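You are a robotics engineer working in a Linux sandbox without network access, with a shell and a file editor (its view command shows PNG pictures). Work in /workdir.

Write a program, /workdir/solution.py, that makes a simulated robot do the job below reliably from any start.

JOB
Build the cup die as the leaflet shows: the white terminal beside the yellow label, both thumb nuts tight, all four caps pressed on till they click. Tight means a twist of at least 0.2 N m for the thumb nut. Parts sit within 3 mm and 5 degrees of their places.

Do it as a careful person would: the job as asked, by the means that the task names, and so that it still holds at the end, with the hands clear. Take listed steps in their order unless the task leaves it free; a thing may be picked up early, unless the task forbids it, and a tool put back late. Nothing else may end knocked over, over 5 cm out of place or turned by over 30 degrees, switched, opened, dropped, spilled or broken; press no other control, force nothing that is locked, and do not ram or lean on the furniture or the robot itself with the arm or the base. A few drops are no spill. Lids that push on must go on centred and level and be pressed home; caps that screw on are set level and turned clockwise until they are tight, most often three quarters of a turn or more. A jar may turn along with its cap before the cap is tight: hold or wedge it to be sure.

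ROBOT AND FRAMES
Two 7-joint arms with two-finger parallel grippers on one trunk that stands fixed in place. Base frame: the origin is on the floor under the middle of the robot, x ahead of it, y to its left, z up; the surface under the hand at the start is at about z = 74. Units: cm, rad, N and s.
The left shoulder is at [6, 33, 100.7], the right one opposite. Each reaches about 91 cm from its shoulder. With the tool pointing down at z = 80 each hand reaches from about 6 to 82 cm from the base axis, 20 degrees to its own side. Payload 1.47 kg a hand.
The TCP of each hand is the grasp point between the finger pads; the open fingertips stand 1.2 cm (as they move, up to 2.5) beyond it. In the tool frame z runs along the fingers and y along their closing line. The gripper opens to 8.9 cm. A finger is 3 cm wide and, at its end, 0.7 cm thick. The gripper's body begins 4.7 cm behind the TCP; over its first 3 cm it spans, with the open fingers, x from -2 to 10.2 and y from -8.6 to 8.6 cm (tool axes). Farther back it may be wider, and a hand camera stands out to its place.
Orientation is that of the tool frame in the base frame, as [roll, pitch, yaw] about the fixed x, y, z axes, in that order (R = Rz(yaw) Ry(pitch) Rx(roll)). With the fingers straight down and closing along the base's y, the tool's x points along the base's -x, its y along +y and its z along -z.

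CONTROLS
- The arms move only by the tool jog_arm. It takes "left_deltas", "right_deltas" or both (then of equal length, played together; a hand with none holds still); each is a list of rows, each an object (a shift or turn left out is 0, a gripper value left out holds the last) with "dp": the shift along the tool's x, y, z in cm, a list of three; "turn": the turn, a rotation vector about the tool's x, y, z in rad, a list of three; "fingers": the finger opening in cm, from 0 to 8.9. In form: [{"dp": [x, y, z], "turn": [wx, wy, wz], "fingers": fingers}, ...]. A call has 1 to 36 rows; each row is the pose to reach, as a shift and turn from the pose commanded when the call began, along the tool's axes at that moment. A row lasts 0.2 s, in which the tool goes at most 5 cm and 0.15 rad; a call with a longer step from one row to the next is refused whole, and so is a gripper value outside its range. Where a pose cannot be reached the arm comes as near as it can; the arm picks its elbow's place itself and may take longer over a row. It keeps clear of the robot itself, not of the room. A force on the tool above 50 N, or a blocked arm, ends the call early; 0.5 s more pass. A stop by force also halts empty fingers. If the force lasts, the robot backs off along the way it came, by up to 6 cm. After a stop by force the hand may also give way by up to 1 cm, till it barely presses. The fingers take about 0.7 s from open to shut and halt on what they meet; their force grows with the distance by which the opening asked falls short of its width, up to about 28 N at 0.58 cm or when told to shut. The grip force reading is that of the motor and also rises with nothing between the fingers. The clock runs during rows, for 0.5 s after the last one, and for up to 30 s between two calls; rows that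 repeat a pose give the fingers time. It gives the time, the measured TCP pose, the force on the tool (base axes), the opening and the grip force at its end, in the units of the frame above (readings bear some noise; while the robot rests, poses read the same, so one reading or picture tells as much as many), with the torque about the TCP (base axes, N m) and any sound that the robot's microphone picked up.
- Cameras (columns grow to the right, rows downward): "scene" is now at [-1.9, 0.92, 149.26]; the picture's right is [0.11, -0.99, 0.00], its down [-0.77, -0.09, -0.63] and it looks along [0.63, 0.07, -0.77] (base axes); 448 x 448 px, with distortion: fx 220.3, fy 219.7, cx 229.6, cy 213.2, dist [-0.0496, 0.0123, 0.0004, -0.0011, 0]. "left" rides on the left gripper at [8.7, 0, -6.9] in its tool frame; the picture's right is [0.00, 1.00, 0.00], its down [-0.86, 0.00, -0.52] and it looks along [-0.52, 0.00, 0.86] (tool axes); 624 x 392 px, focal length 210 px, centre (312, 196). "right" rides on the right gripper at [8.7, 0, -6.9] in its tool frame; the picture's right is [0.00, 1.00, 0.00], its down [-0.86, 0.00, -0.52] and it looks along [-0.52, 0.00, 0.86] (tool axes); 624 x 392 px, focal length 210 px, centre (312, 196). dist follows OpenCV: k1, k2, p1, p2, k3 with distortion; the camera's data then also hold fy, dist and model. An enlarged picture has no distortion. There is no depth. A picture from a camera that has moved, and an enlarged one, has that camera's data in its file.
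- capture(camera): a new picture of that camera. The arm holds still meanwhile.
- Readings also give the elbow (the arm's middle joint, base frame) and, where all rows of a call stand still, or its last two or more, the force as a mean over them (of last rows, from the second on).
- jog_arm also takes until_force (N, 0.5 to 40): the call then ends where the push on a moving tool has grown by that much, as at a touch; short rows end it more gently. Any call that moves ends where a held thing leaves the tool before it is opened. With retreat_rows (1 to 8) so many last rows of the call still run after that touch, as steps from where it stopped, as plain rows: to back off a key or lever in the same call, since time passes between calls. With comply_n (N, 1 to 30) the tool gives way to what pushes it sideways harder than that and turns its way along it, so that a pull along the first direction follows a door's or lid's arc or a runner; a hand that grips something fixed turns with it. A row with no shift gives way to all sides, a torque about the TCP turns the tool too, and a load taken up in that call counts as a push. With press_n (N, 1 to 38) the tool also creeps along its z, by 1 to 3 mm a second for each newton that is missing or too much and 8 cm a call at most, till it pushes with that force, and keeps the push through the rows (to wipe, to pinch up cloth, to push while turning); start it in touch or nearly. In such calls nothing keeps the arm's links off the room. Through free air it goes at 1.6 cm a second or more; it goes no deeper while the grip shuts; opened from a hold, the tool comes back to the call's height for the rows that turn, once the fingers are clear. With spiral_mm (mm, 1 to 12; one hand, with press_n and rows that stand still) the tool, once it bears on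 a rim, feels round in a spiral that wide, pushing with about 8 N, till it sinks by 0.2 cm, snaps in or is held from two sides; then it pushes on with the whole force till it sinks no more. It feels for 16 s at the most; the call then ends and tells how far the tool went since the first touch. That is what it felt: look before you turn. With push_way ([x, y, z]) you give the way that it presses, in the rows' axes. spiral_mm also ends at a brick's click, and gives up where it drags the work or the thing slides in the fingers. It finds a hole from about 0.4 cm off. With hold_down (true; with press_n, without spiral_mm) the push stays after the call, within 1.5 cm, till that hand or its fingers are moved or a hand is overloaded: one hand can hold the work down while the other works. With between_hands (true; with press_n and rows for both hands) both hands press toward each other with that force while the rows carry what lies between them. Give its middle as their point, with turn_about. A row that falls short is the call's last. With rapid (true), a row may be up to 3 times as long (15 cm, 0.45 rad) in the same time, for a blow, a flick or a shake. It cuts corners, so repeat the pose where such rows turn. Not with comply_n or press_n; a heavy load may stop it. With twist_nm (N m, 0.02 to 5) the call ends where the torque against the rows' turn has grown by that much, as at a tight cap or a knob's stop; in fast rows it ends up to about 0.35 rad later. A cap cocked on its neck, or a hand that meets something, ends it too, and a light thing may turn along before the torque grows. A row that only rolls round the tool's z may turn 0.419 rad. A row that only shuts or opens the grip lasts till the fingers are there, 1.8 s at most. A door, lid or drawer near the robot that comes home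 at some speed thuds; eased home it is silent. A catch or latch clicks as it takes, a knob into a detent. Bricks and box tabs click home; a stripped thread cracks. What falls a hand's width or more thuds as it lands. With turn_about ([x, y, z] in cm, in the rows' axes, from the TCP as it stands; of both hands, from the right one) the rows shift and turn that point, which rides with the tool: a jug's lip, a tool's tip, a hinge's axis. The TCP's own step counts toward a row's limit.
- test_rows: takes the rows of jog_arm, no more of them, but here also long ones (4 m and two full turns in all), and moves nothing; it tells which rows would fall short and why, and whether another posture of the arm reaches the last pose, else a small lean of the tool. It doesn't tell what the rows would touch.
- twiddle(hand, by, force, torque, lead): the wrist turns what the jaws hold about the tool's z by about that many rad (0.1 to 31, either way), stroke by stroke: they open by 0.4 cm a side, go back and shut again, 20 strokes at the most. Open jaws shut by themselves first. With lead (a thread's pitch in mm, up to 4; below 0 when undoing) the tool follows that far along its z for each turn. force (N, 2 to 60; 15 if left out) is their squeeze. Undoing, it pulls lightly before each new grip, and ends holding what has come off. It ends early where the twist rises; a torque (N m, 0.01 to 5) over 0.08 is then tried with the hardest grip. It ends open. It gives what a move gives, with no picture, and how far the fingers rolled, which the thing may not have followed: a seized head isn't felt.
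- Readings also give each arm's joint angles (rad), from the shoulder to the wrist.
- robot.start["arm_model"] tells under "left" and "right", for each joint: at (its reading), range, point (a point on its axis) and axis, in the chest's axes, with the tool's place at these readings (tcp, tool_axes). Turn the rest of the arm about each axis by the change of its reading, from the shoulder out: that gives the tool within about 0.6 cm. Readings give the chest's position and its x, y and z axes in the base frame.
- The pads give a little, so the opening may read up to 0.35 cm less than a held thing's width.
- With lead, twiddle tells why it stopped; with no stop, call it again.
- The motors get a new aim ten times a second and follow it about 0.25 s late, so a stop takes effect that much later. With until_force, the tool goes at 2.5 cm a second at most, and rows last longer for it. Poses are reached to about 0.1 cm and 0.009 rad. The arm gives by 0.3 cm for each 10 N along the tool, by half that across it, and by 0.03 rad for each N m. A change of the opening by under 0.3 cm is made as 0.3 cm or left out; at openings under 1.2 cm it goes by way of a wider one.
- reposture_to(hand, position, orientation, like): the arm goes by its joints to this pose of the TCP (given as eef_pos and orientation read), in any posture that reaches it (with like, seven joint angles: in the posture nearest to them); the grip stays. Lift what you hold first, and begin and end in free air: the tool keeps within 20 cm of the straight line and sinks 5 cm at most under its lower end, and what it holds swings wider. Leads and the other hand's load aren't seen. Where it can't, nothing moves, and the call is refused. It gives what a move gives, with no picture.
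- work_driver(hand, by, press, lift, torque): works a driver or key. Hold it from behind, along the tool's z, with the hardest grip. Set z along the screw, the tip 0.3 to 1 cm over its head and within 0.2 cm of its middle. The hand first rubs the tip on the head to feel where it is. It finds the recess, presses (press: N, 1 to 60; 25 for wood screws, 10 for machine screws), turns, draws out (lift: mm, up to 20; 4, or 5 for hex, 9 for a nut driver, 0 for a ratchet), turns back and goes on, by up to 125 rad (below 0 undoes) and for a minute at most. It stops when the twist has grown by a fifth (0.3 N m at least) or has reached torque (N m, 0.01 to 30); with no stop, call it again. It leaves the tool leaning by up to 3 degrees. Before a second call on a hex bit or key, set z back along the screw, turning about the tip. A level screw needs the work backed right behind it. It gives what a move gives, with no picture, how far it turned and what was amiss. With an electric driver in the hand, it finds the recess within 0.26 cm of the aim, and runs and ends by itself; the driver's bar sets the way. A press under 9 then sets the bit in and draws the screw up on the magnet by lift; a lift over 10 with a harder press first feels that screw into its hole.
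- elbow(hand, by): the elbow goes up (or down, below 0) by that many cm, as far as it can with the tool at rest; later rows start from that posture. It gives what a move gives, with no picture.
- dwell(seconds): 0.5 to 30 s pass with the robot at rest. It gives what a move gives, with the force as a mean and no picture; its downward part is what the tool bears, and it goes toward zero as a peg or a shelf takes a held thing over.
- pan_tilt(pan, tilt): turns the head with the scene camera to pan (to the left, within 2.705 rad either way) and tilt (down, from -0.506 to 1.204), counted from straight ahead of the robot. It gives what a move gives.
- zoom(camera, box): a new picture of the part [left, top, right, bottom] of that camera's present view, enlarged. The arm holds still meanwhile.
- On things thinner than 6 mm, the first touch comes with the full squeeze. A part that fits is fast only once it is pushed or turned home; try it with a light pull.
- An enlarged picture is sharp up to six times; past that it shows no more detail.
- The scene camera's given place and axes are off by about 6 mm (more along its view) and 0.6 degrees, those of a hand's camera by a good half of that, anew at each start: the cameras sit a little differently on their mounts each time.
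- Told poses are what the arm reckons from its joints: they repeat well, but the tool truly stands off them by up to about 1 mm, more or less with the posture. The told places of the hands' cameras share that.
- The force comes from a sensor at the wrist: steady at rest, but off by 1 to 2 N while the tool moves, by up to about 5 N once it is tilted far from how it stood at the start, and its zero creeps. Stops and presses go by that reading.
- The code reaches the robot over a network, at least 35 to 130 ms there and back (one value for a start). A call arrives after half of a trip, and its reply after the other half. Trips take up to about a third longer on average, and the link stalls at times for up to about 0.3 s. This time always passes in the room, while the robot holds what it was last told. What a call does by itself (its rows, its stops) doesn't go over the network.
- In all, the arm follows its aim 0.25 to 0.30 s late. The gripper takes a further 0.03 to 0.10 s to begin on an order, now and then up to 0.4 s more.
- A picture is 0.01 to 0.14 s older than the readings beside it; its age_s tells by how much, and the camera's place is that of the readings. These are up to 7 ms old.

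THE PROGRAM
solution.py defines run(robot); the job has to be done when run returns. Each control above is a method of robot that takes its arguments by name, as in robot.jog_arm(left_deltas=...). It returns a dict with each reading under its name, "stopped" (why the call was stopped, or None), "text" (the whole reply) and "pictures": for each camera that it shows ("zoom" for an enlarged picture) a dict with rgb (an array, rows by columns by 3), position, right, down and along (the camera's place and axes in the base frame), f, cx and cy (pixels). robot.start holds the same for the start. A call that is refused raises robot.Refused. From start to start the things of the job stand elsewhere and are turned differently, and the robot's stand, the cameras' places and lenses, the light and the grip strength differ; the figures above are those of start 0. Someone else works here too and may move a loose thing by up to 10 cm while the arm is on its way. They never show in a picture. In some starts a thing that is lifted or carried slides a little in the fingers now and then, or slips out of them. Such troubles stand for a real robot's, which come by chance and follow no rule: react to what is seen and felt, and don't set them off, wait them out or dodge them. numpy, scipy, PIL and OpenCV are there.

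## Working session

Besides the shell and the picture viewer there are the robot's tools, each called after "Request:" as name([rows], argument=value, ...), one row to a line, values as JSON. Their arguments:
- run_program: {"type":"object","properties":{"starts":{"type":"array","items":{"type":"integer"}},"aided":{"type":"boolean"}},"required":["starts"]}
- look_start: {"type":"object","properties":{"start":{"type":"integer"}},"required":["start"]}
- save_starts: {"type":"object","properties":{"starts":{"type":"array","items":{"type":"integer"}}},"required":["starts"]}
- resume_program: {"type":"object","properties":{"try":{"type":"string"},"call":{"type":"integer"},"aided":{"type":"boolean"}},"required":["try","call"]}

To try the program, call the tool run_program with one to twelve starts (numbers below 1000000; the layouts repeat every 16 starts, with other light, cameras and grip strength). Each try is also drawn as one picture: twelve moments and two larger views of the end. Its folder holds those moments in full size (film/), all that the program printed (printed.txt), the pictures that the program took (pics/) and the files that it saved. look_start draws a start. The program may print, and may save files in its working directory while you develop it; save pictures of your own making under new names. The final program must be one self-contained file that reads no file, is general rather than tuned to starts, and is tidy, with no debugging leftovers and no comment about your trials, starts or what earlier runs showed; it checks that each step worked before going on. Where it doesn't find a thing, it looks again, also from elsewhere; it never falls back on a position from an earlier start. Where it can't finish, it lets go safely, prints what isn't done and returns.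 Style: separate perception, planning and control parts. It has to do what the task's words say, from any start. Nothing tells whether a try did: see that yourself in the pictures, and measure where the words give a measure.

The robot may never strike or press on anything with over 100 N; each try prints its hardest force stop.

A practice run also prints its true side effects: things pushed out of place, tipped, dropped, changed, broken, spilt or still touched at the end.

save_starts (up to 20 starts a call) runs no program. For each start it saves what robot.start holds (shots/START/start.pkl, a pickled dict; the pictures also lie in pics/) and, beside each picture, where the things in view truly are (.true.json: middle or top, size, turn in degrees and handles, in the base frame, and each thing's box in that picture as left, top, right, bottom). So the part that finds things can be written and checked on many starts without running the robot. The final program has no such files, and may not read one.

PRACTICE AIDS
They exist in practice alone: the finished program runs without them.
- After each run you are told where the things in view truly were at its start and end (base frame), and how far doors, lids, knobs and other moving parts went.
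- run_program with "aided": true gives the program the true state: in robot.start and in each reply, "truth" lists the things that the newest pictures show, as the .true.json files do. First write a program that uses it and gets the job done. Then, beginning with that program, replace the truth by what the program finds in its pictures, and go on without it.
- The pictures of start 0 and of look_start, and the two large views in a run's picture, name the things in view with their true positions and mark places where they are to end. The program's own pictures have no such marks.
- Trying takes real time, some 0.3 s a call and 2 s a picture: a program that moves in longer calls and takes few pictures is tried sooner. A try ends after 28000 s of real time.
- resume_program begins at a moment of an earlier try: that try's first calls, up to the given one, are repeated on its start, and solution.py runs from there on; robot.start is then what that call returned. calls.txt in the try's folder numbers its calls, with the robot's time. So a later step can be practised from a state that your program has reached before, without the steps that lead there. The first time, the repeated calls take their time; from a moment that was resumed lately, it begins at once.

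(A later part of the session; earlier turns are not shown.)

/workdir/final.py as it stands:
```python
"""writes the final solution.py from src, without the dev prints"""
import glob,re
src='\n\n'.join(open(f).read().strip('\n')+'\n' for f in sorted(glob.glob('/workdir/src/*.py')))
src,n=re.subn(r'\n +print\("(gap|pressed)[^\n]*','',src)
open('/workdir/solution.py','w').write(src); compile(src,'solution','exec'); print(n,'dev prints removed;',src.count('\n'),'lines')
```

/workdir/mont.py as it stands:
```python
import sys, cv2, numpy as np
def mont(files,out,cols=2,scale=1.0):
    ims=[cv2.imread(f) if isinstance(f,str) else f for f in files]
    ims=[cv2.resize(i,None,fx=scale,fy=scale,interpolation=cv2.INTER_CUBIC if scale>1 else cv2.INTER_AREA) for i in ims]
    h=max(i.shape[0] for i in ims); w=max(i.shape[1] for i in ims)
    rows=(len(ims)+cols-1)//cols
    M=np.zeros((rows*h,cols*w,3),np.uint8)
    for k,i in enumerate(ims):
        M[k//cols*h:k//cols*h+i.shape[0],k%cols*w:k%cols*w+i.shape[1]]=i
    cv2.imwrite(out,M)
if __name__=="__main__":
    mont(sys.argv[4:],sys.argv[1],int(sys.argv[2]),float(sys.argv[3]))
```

```bash
cd /workdir && cat off.py ed.py mk.py hooks.py; ls runs/031_start110/o | sed -n 1,400p | tr '\n' ' '
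```

```text
# offline: from off import *  (src + hooks, log to stdout)
import glob,os,sys
os.environ["OMP_NUM_THREADS"]="1"
for f in sorted(glob.glob('/workdir/src/*.py')): exec(compile(open(f).read(),f,'exec'))
KEEP=False; CHAOS=0
exec(open('/workdir/hooks.py').read().replace("open('log.txt','a',buffering=1)","sys.stdout").replace("def print(*a): log('PRINT',*a)",""))
from mont import mont
def R(n): return glob.glob('/workdir/runs/%03d_*'%n if isinstance(n,int) else '/workdir/runs/'+n+'*')[0].rstrip('/') if not str(n).endswith('/') else '/workdir/runs/'+n
def sub(path, old, new, n=1):
    path='/workdir/src/'+path if '/' not in path and path[1]=='_' else path
    s=open(path).read(); assert s.count(old)>=1,(path,old); assert n==0 or s.count(old)==1,('many',path,old); open(path,'w').write(s.replace(old,new))
def between(path, start, end, new):
    """replaces from `start` up to (not including) `end`"""
    path='/workdir/src/'+path if '/' not in path and path[1]=='_' else path
    s=open(path).read(); i=s.index(start); j=s.index(end,i+1) if end else len(s); open(path,'w').write(s[:i]+new+s[j:])
"""mk.py [resume_checkpoint|-] [body.py] [keep] -> writes the dev solution.py (a frozen copy of src + hooks)"""
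import sys,glob,os
ck=sys.argv[1] if len(sys.argv)>1 and sys.argv[1]!='-' else None
body=sys.argv[2] if len(sys.argv)>2 and sys.argv[2]!='-' else None
src='\n\n'.join(open(f).read().strip('\n')+'\n' for f in sorted(glob.glob('/workdir/src/*.py')))
out='import os\nos.environ["OMP_NUM_THREADS"]="1"\n'+src+'\nKEEP=%r\nCHAOS=%s\n'%(len(sys.argv)>3,os.environ.get('CHAOS',0))+open('/workdir/hooks.py').read()+(open(body).read() if body else '\nbody=None\n')
out+='\ndef run(robot): dev_run(robot,%r,body)\n'%(ck and glob.glob('/workdir/runs/'+ck.split('/')[0]+'*')[0]+'/ck/%03d.pkl'%int(ck.split('/')[1]))
open('/workdir/solution.py','w').write(out)
# dev only: logging, overlays, checkpoints. exec'd after src/*.py
import pickle, sys, time, os, glob, re, traceback, builtins
LOG=open('log.txt','a',buffering=1)
np.set_printoptions(precision=2,suppress=True,linewidth=200)
T0=time.time(); CAP=13000
def log(*a): builtins.print(re.sub(r'\[ +','[',re.sub(r'(?<=\S) +',' ',' '.join(str(x) for x in a))),file=LOG)
def print(*a): log('PRINT',*a)
KINDS={k.name:k for k in list(globals().values()) if isinstance(k,Kind)}
DEV=dict(n=0,view=None,job=None,truth={})
def draw(v,things,screens=(),scale=1.0,col=(255,0,255)):
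    im=cv2.resize((255*(v.rgb[...,::-1]/255)**.75).astype('u1'),None,fx=scale,fy=scale,interpolation=cv2.INTER_CUBIC)
    for t in things:
        px,sc=v.project(t.centre)
        if not v.holds(px,-t.kind.shape.radius*sc): continue
        P,Tn,ok=t.kind.shape.outline(place(inverse(t.pose),origin(v.frame))[None]); P=apply(t.pose,P[0][ok[0]]); P=P[v.clear(P,[s for s in screens if s is not t])]
        uv=v.project(P)[0]
        for u in uv[v.holds(uv,0)]: cv2.circle(im,tuple(int(x) for x in ((u+.5)*scale-.5)*16),14,col,-1,cv2.LINE_AA,4)
    return im
def flush():
    if DEV['view'] is None: return
    n,v,extra=DEV['view']; DEV['view']=None; W=DEV['job'].world
    os.makedirs('o',exist_ok=True); im=draw(v,W.things,W.screens())
    cv2.putText(im,str(n),(5,20),0,.7,(0,255,0),2); cv2.imwrite('o/%03d.jpg'%n,im)
class Proxy:
    def __init__(s,r): s.r=r; s.start=r.start; s.Refused=r.Refused; s.note(r.start)
    def note(s,rep):
        tr=rep.get('truth')
        if tr: DEV['truth']=tr['things'] if isinstance(tr,dict) else tr
    def __getattr__(s,name):
        def call(**k):
            flush(); DEV['n']+=1
            if time.time()-T0>CAP: raise SystemExit('time cap')
            rep=getattr(s.r,name)(**k); s.note(rep)
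            h=k.get('hand') or k.get('camera') or ('left' if 'left_deltas' in k else 'right')
            rows=k.get(h+'_deltas'); opt={a:b for a,b in k.items() if a not in('hand','camera','box','position','orientation','like','push_way') and not a.endswith('_deltas')}
            if 'heard' in rep['text'] and 'heard' not in rep: log('NO HEARD KEY',list(rep))
            if name=='zoom' or DEV.get('quiet'): return rep
            line='%d %s%s'%(DEV['n'],h[0].upper(),'' if name=='jog_arm' else ' '+name[:7])+(' %dr'%len(rows) if rows else '')+(' f%.1f'%rows[-1]['fingers'] if rows and 'fingers' in rows[-1] else '')+''.join(' %s=%s'%(a[:6],round(b,2)) for a,b in opt.items())
            if h+'_eef_pos' in rep:
                line+=' p%s F%s w%.2f'%(np.array(rep[h+'_eef_pos']),np.round(rep[h+'_force'],1),rep[h+'_gripper_width'])
                if abs(rep[h+'_joint angles'][2])>.8: line+=' j3=%.1f'%rep[h+'_joint angles'][2]
                if rep['stopped']: line+=' STOP '+re.sub(r'stopped in row| \(\w+ hand\)|; the commanded pose.*','',str(rep['stopped'])).replace('the force on the tool changed by as much as was asked','touch')
                rest=[l for l in rep['text'].split('\n') if l.strip() and not re.match(r'(time|left.|right.|chest|head pan|truth|stopped|moved|done|stops so)',l)]
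                rest+=[l for l in rep['text'].split('\n') if re.match(r'(left|right) (?!joints allow)',l)]
                if rest: line+=' | '+' / '.join(rest)[:400]
                line=re.sub(r'\[ +','[',re.sub(' +',' ',line))
            log(line); return rep
        return call
_picture=Hand.picture
def picture(self,point,span):
    before=self.tool; v=_picture(self,point,span); DEV['view']=(DEV['n'],v,None); d=inverse(before)@v.tool
    if norm(origin(d))>.12 or norm(turn_of(d))>.008: log('   tool off',origin(d),(turn_of(d)*1000).round(0))
    if os.environ.get('KEEP') or KEEP: keep('o/%03d.pkl'%DEV['n'],dict(job=DEV['job'],view=v,hand=self))
    return v
Hand.picture=picture
def terr(kind,frame):
    c=place(frame,kind.shape.centre); tr=[x for x in DEV['truth'] if x['name']==kind.name and norm(c-x['centre'])<2]
    return ' err%s'%(c-tr[0]['centre']) if tr else ''
def wrapm(cls,name,after):
    f=getattr(cls,name)
    def g(self,*a,**k):
        t=time.time(); r=f(self,*a,**k); after(self,r,time.time()-t,*a,**k); return r
    setattr(cls,name,g)
def wrapf(name,after):
    f=globals()[name]
    def g(*a,**k):
        t=time.time(); r=f(*a,**k); after(r,time.time()-t,*a,**k); return r
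    globals()[name]=g
def caller(d=3): return sys._getframe(d).f_code.co_name
def lh(T):
    l,h=lean_and_heading(T); return 'p%s head %.0f tilt %.0f'%(origin(T),h/DEG,np.arcsin(T[2,0])/DEG)
def a_locate(r,dt,thing,views,spread,screens=(),axes=np.eye(3)):
    c=caller()
    if c in('refine','calibrate','sight_held','polish'): DEV['share']=r[1]; return
    log('   locate[%s] %s share %.2f d%s turn%s%s'%(c,thing.kind.name,r[1],(place(r[0],thing.kind.shape.centre)-thing.centre)@axes,(turn_of(r[0]@inverse(thing.pose))@axes/DEG).round(1),terr(thing.kind,r[0])))
wrapf('locate',a_locate)
wrapm(World,'refine',lambda s,r,dt,t,v: caller()!='best_match' and (caller()!='review' or r<.5) and log('   refine %s merit %.2f at %s lean %.1f%s'%(t.kind.name,r,t.centre,angle_between(t.pose[:3,2],Z)/DEG,terr(t.kind,t.pose))))
wrapm(World,'search',lambda s,r,dt,kind,*a,**k: log('   search %s %s %.1fs'%(kind.name,r and '%s lean %.0f%s'%(r.centre,angle_between(r.pose[:3,2],Z)/DEG,terr(kind,r.pose)),dt)))
wrapf('calibrate',lambda r,dt,lens,base,*a: log('   calibrate %.2f'%r,origin(base.pose),origin(lens.error)))
wrapf('plan_pick',lambda r,dt,hands,w,t,*a: log('   plan_pick %s %.1fs'%(r and '%s cost %.1f direct %s %s hold %s'%(r.hand.side,r.cost,r.direct,lh(r.tool),origin(inverse(r.tool)@t.pose)),dt)))
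wrapf('plan_put',lambda r,dt,h,*a: log('   plan_put %s c%.1f %.1fs'%(r[0] is not None and lh(r[0]@inverse(h.hold)),r[1],dt)))
wrapm(Job,'sight_held',lambda s,r,dt,h,v: log('   held %.2f d%s turn%s%s'%(DEV['share'],place(r,h.held.kind.shape.centre)-place(h.hold,h.held.kind.shape.centre),(turn_of(r@inverse(h.hold))/DEG).round(1),terr(h.held.kind,h.tool@h.hold))))
class P(pickle.Pickler):
    def persistent_id(s,o):
        if isinstance(o,Kind): return ('kind',o.name) if o.name in KINDS else ('gripper',2*float(o.shape.boxes[4][0][1]))
        if isinstance(o,Proxy): return ('robot',0)
        if isinstance(o,type) and o.__name__ in MINE: return ('class',o.__name__)
    def reducer_override(s,o):
        if isinstance(o,View):
            return (object.__new__,(View,),{k:((v[:2,:2] if any(o is h.first_view for h in DEV['job'].hands) else v).astype('f2') if k in('rgb',) else v) for k,v in o.__dict__.items() if k not in('slopes','edge_gaps','shades','tones')})
        return NotImplemented
MINE={k for k,v in list(globals().items()) if isinstance(v,type) and v.__module__==Job.__module__}
def _setstate(s,d): s.__dict__.update(d); s.rgb=s.rgb.astype('f4'); s.tones=16*np.sqrt(s.rgb+10)
View.__setstate__=_setstate
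def keep(path,obj):
    os.makedirs(os.path.dirname(path),exist_ok=True)
    rep=[(h,h.reply) for h in DEV['job'].hands]
    for h,r in rep: h.reply={k:v for k,v in r.items() if k not in('pictures','truth','arm_model')}
    with open(path,'wb') as f: P(f).dump(obj)
def restore(path,robot=None):
    class U(pickle.Unpickler):
        def persistent_load(s,i): return KINDS[i[1]] if i[0]=='kind' else gripper(round(i[1],1)) if i[0]=='gripper' else robot if i[0]=='robot' else globals()[i[1]]
    return U(open(path,'rb')).load()
def mend(job):
    job.world.__dict__.setdefault('rests',[]); return job
def checkpoint(name):
    flush(); log('=== %s (checkpoint %d, real %.0fs)'%(name,DEV['n'],time.time()-T0)); keep('ck/%03d.pkl'%DEV['n'],DEV['job'])
_do=Job.do
def do(self,step):
    if step.done: return
    if DEV.pop('pending',False): raise Mishap('resumed')
    checkpoint(step.name); return _do(self,step)
Job.do=do
_survey=Job.survey
Job.survey=lambda s: None if DEV.get('resumed') else _survey(s)
_persist=Job.persist
def persist(self,name,action,remedy=None):
    def loud(f):
        def g():
            try: f()
            except Mishap as m:
                DEV.setdefault('mishaps',[]).append('%s@%d: %s'%(name,DEV['n'],m)); self.mishap=True; checkpoint('MISHAP %s: %s'%(name,m)); self.mishap=False
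                if len(DEV['mishaps'])>=MAXM: raise SystemExit
                raise
        return f and g
    return _persist(self,name,loud(action),loud(remedy))
Job.persist=persist
MAXM=40
_move=Hand.move
def move(self,path,fingers=None):
    rnd=DEV.setdefault('rnd',np.random.default_rng(int(time.time()*1000)%2**31))
    step=[s for s in DEV['job'].steps if not s.done][:1]; key=step and step[0].name
    if self.held and len(path)>9 and DEV.setdefault('drops',{}).get(key,0)<1 and rnd.random()<CHAOS*(2.6 if self.held.kind is PILLAR else 1 if self.held.kind.round else 2):
        DEV['drops'][key]=1; k=int(rnd.integers(2,len(path)-1)); log('CHAOS drop',key,'row',k,'of',len(path),'at',place(path[k]@self.hold,self.held.kind.shape.centre))
        part=np.r_[path,path[-1:],path[-1:]][:k+3]
        if len(part)>36: self.follow(part[:20]); part=part[20:]
        steps=inverse(self.tool)@part; rows=[{"dp":s.tolist(),"turn":t.tolist()} for s,t in zip(origin(steps),turn_of(steps))]
        for r in rows[-3:]: r['fingers']=self.width+.9
        self.reply=self.call("jog_arm",**{self.side+"_deltas":rows}); self.resync(); self.grip(0); self.resync(); self.parked=False
        raise Mishap('chaos')
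    return _move(self,path,fingers)
Hand.move=move
wrapm(World,'review',lambda s,r,dt,v: log('   review missing',[k.name for k in s.missing()],'%.0fs'%dt))
wrapm(Scout,'scrutinise',lambda s,r,dt,t: log('   scrutinise',t.kind.name,r,'%.0fs'%dt))
wrapf('plan_drag',lambda r,dt,*a: log('   plan_drag',*r))
wrapm(World,'sight_part',lambda s,r,dt,step,v: log('   part',r is not None and origin(inverse(s.seat(step))@r)))
def dev_run(robot,resume=None,body=None):
    robot=DEV['proxy']=Proxy(robot)
    if resume:
        DEV['n']=int(os.path.basename(resume)[:-4]); job=restore(resume,robot)
        fresh=leaflet(); DEV['resumed']=True; job.__dict__.setdefault('sweeps',1)
        job.world.__dict__.setdefault('misses',[]); mend(job); DEV['pending']=getattr(job,'mishap',any(h.held for h in job.hands))
        for a in job.steps: a.__dict__.setdefault('done',a.part is not None)
        for a,b in zip(job.steps,fresh): a.__dict__.update({k:v for k,v in b.__dict__.items() if k in('x','z','guide','entry','fit') or k not in a.__dict__})
    else: job=Job(robot)
    DEV['job']=job
    try: (body or Job.build)(job)
    except BaseException as e:
        log(traceback.format_exc()); builtins.print('EXC',repr(e)[:200])
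    checkpoint('end'); builtins.print('done',sum(s.done for s in job.steps),'real %.0f'%(time.time()-T0),len(DEV.get('mishaps',[])),'mishaps')
003.jpg 003.pkl 005.jpg 005.pkl 007.jpg 007.pkl 009.jpg 009.pkl 011.jpg 011.pkl 013.jpg 013.pkl 015.jpg 015.pkl 018.jpg 018.pkl 020.jpg 020.pkl 022.jpg 022.pkl 024.jpg 024.pkl 026.jpg 026.pkl 028.jpg 028.pkl 030.jpg 030.pkl 032.jpg 032.pkl 034.jpg 034.pkl 036.jpg 036.pkl 038.jpg 038.pkl 040.jpg 040.pkl 043.jpg 043.pkl 045.jpg 045.pkl 047.jpg 047.pkl 049.jpg 049.pkl 051.jpg 051.pkl 053.jpg 053.pkl 055.jpg 055.pkl 057.jpg 057.pkl 059.jpg 059.pkl 061.jpg 061.pkl 063.jpg 063.pkl 065.jpg 065.pkl 068.jpg 068.pkl 070.jpg 070.pkl 072.jpg 072.pkl 074.jpg 074.pkl 076.jpg 076.pkl 078.jpg 078.pkl 080.jpg 080.pkl 082.jpg 082.pkl 084.jpg 084.pkl 086.jpg 086.pkl 088.jpg 088.pkl 090.jpg 090.pkl 093.jpg 093.pkl 095.jpg 095.pkl 097.jpg 097.pkl 099.jpg 099.pkl 101.jpg 101.pkl 105.jpg 105.pkl 107.jpg 107.pkl 111.jpg 111.pkl 117.jpg 117.pkl 119.jpg 119.pkl 121.jpg 121.pkl 123.jpg 123.pkl 125.jpg 125.pkl 128.jpg 128.pkl 130.jpg 130.pkl 132.jpg 132.pkl 134.jpg 134.pkl 136.jpg 136.pkl 138.jpg 138.pkl 140.jpg 140.pkl 144.jpg 144.pkl 146.jpg 146.pkl 148.jpg 148.pkl 150.jpg 150.pkl 155.jpg 155.pkl 157.jpg 157.pkl 159.jpg 159.pkl 163.jpg 163.pkl 168.jpg 168.pkl 170.jpg 170.pkl 172.jpg 172.pkl 174.jpg 174.pkl 176.jpg 176.pkl 179.jpg 179.pkl 181.jpg 181.pkl 183.jpg 183.pkl 185.jpg 185.pkl 187.jpg 187.pkl 189.jpg 189.pkl 191.jpg 191.pkl 195.jpg 195.pkl 197.jpg 197.pkl 199.jpg 199.pkl 207.jpg 207.pkl 209.jpg 209.pkl 211.jpg 211.pkl 215.jpg 215.pkl 221.jpg 221.pkl 223.jpg 223.pkl 225.jpg 225.pkl 227.jpg 227.pkl 229.jpg 229.pkl 232.jpg 232.pkl 234.jpg 234.pkl 236.jpg 236.pkl 238.jpg 238.pkl 240.jpg 240.pkl 242.jpg 242.pkl 244.jpg 244.pkl 248.jpg 248.pkl 250.jpg 250.pkl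 252.jpg 252.pkl 266.jpg 266.pkl 279.jpg 279.pkl 281.jpg 281.pkl 283.jpg 283.pkl 287.jpg 287.pkl 289.jpg 289.pkl 291.jpg 291.pkl 306.jpg 306.pkl 319.jpg 319.pkl 323.jpg 323.pkl 325.jpg 325.pkl 329.jpg 329.pkl 335.jpg 335.pkl 337.jpg 337.pkl 339.jpg 339.pkl 341.jpg 341.pkl 343.jpg 343.pkl 346.jpg 346.pkl 348.jpg 348.pkl 350.jpg 350.pkl 352.jpg 352.pkl 354.jpg 354.pkl 356.jpg 356.pkl 358.jpg 358.pkl 362.jpg 362.pkl 368.jpg 368.pkl 370.jpg 370.pkl 372.jpg 372.pkl 374.jpg 374.pkl 376.jpg 376.pkl 379.jpg 379.pkl 381.jpg 381.pkl 383.jpg 383.pkl 385.jpg 385.pkl 387.jpg 387.pkl 395.jpg 395.pkl 397.jpg 397.pkl 399.jpg 399.pkl 401.jpg 401.pkl 403.jpg 403.pkl 406.jpg 406.pkl 408.jpg 408.pkl 410.jpg 410.pkl 412.jpg 412.pkl 414.jpg 414.pkl 422.jpg 422.pkl 424.jpg 424.pkl 426.jpg 426.pkl 428.jpg 428.pkl 430.jpg 430.pkl 433.jpg 433.pkl 435.jpg 435.pkl 437.jpg 437.pkl 439.jpg 439.pkl 441.jpg 441.pkl 449.jpg 449.pkl 451.jpg 451.pkl 453.jpg 453.pkl 455.jpg 455.pkl 457.jpg 457.pkl 460.jpg 460.pkl 462.jpg 462.pkl 464.jpg 464.pkl 466.jpg 466.pkl 468.jpg 468.pkl 476.jpg 476.pkl 478.jpg 478.pkl 480.jpg 480.pkl 482.jpg 482.pkl 484.jpg 484.pkl 487.jpg 487.pkl 489.jpg 489.pkl 491.jpg 491.pkl 493.jpg 493.pkl 495.jpg 495.pkl 503.jpg 503.pkl 505.jpg 505.pkl 507.jpg 507.pkl 509.jpg 509.pkl 511.jpg 511.pkl 514.jpg 514.pkl 516.jpg 516.pkl 518.jpg 518.pkl 520.jpg 520.pkl 522.jpg 522.pkl 530.jpg 530.pkl 532.jpg 532.pkl 534.jpg 534.pkl 536.jpg 536.pkl 538.jpg 538.pkl 541.jpg 541.pkl 543.jpg 543.pkl 545.jpg 545.pkl 547.jpg 547.pkl 549.jpg 549.pkl 
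```

```bash
cd /workdir && cp -r src src_old7 && python final.py && python mont.py v/a.png 3 0.8 runs/031_start110/o/{362,379,381,383,385,387,491,493,495}.jpg
```

```text
2 dev prints removed; 2173 lines
```

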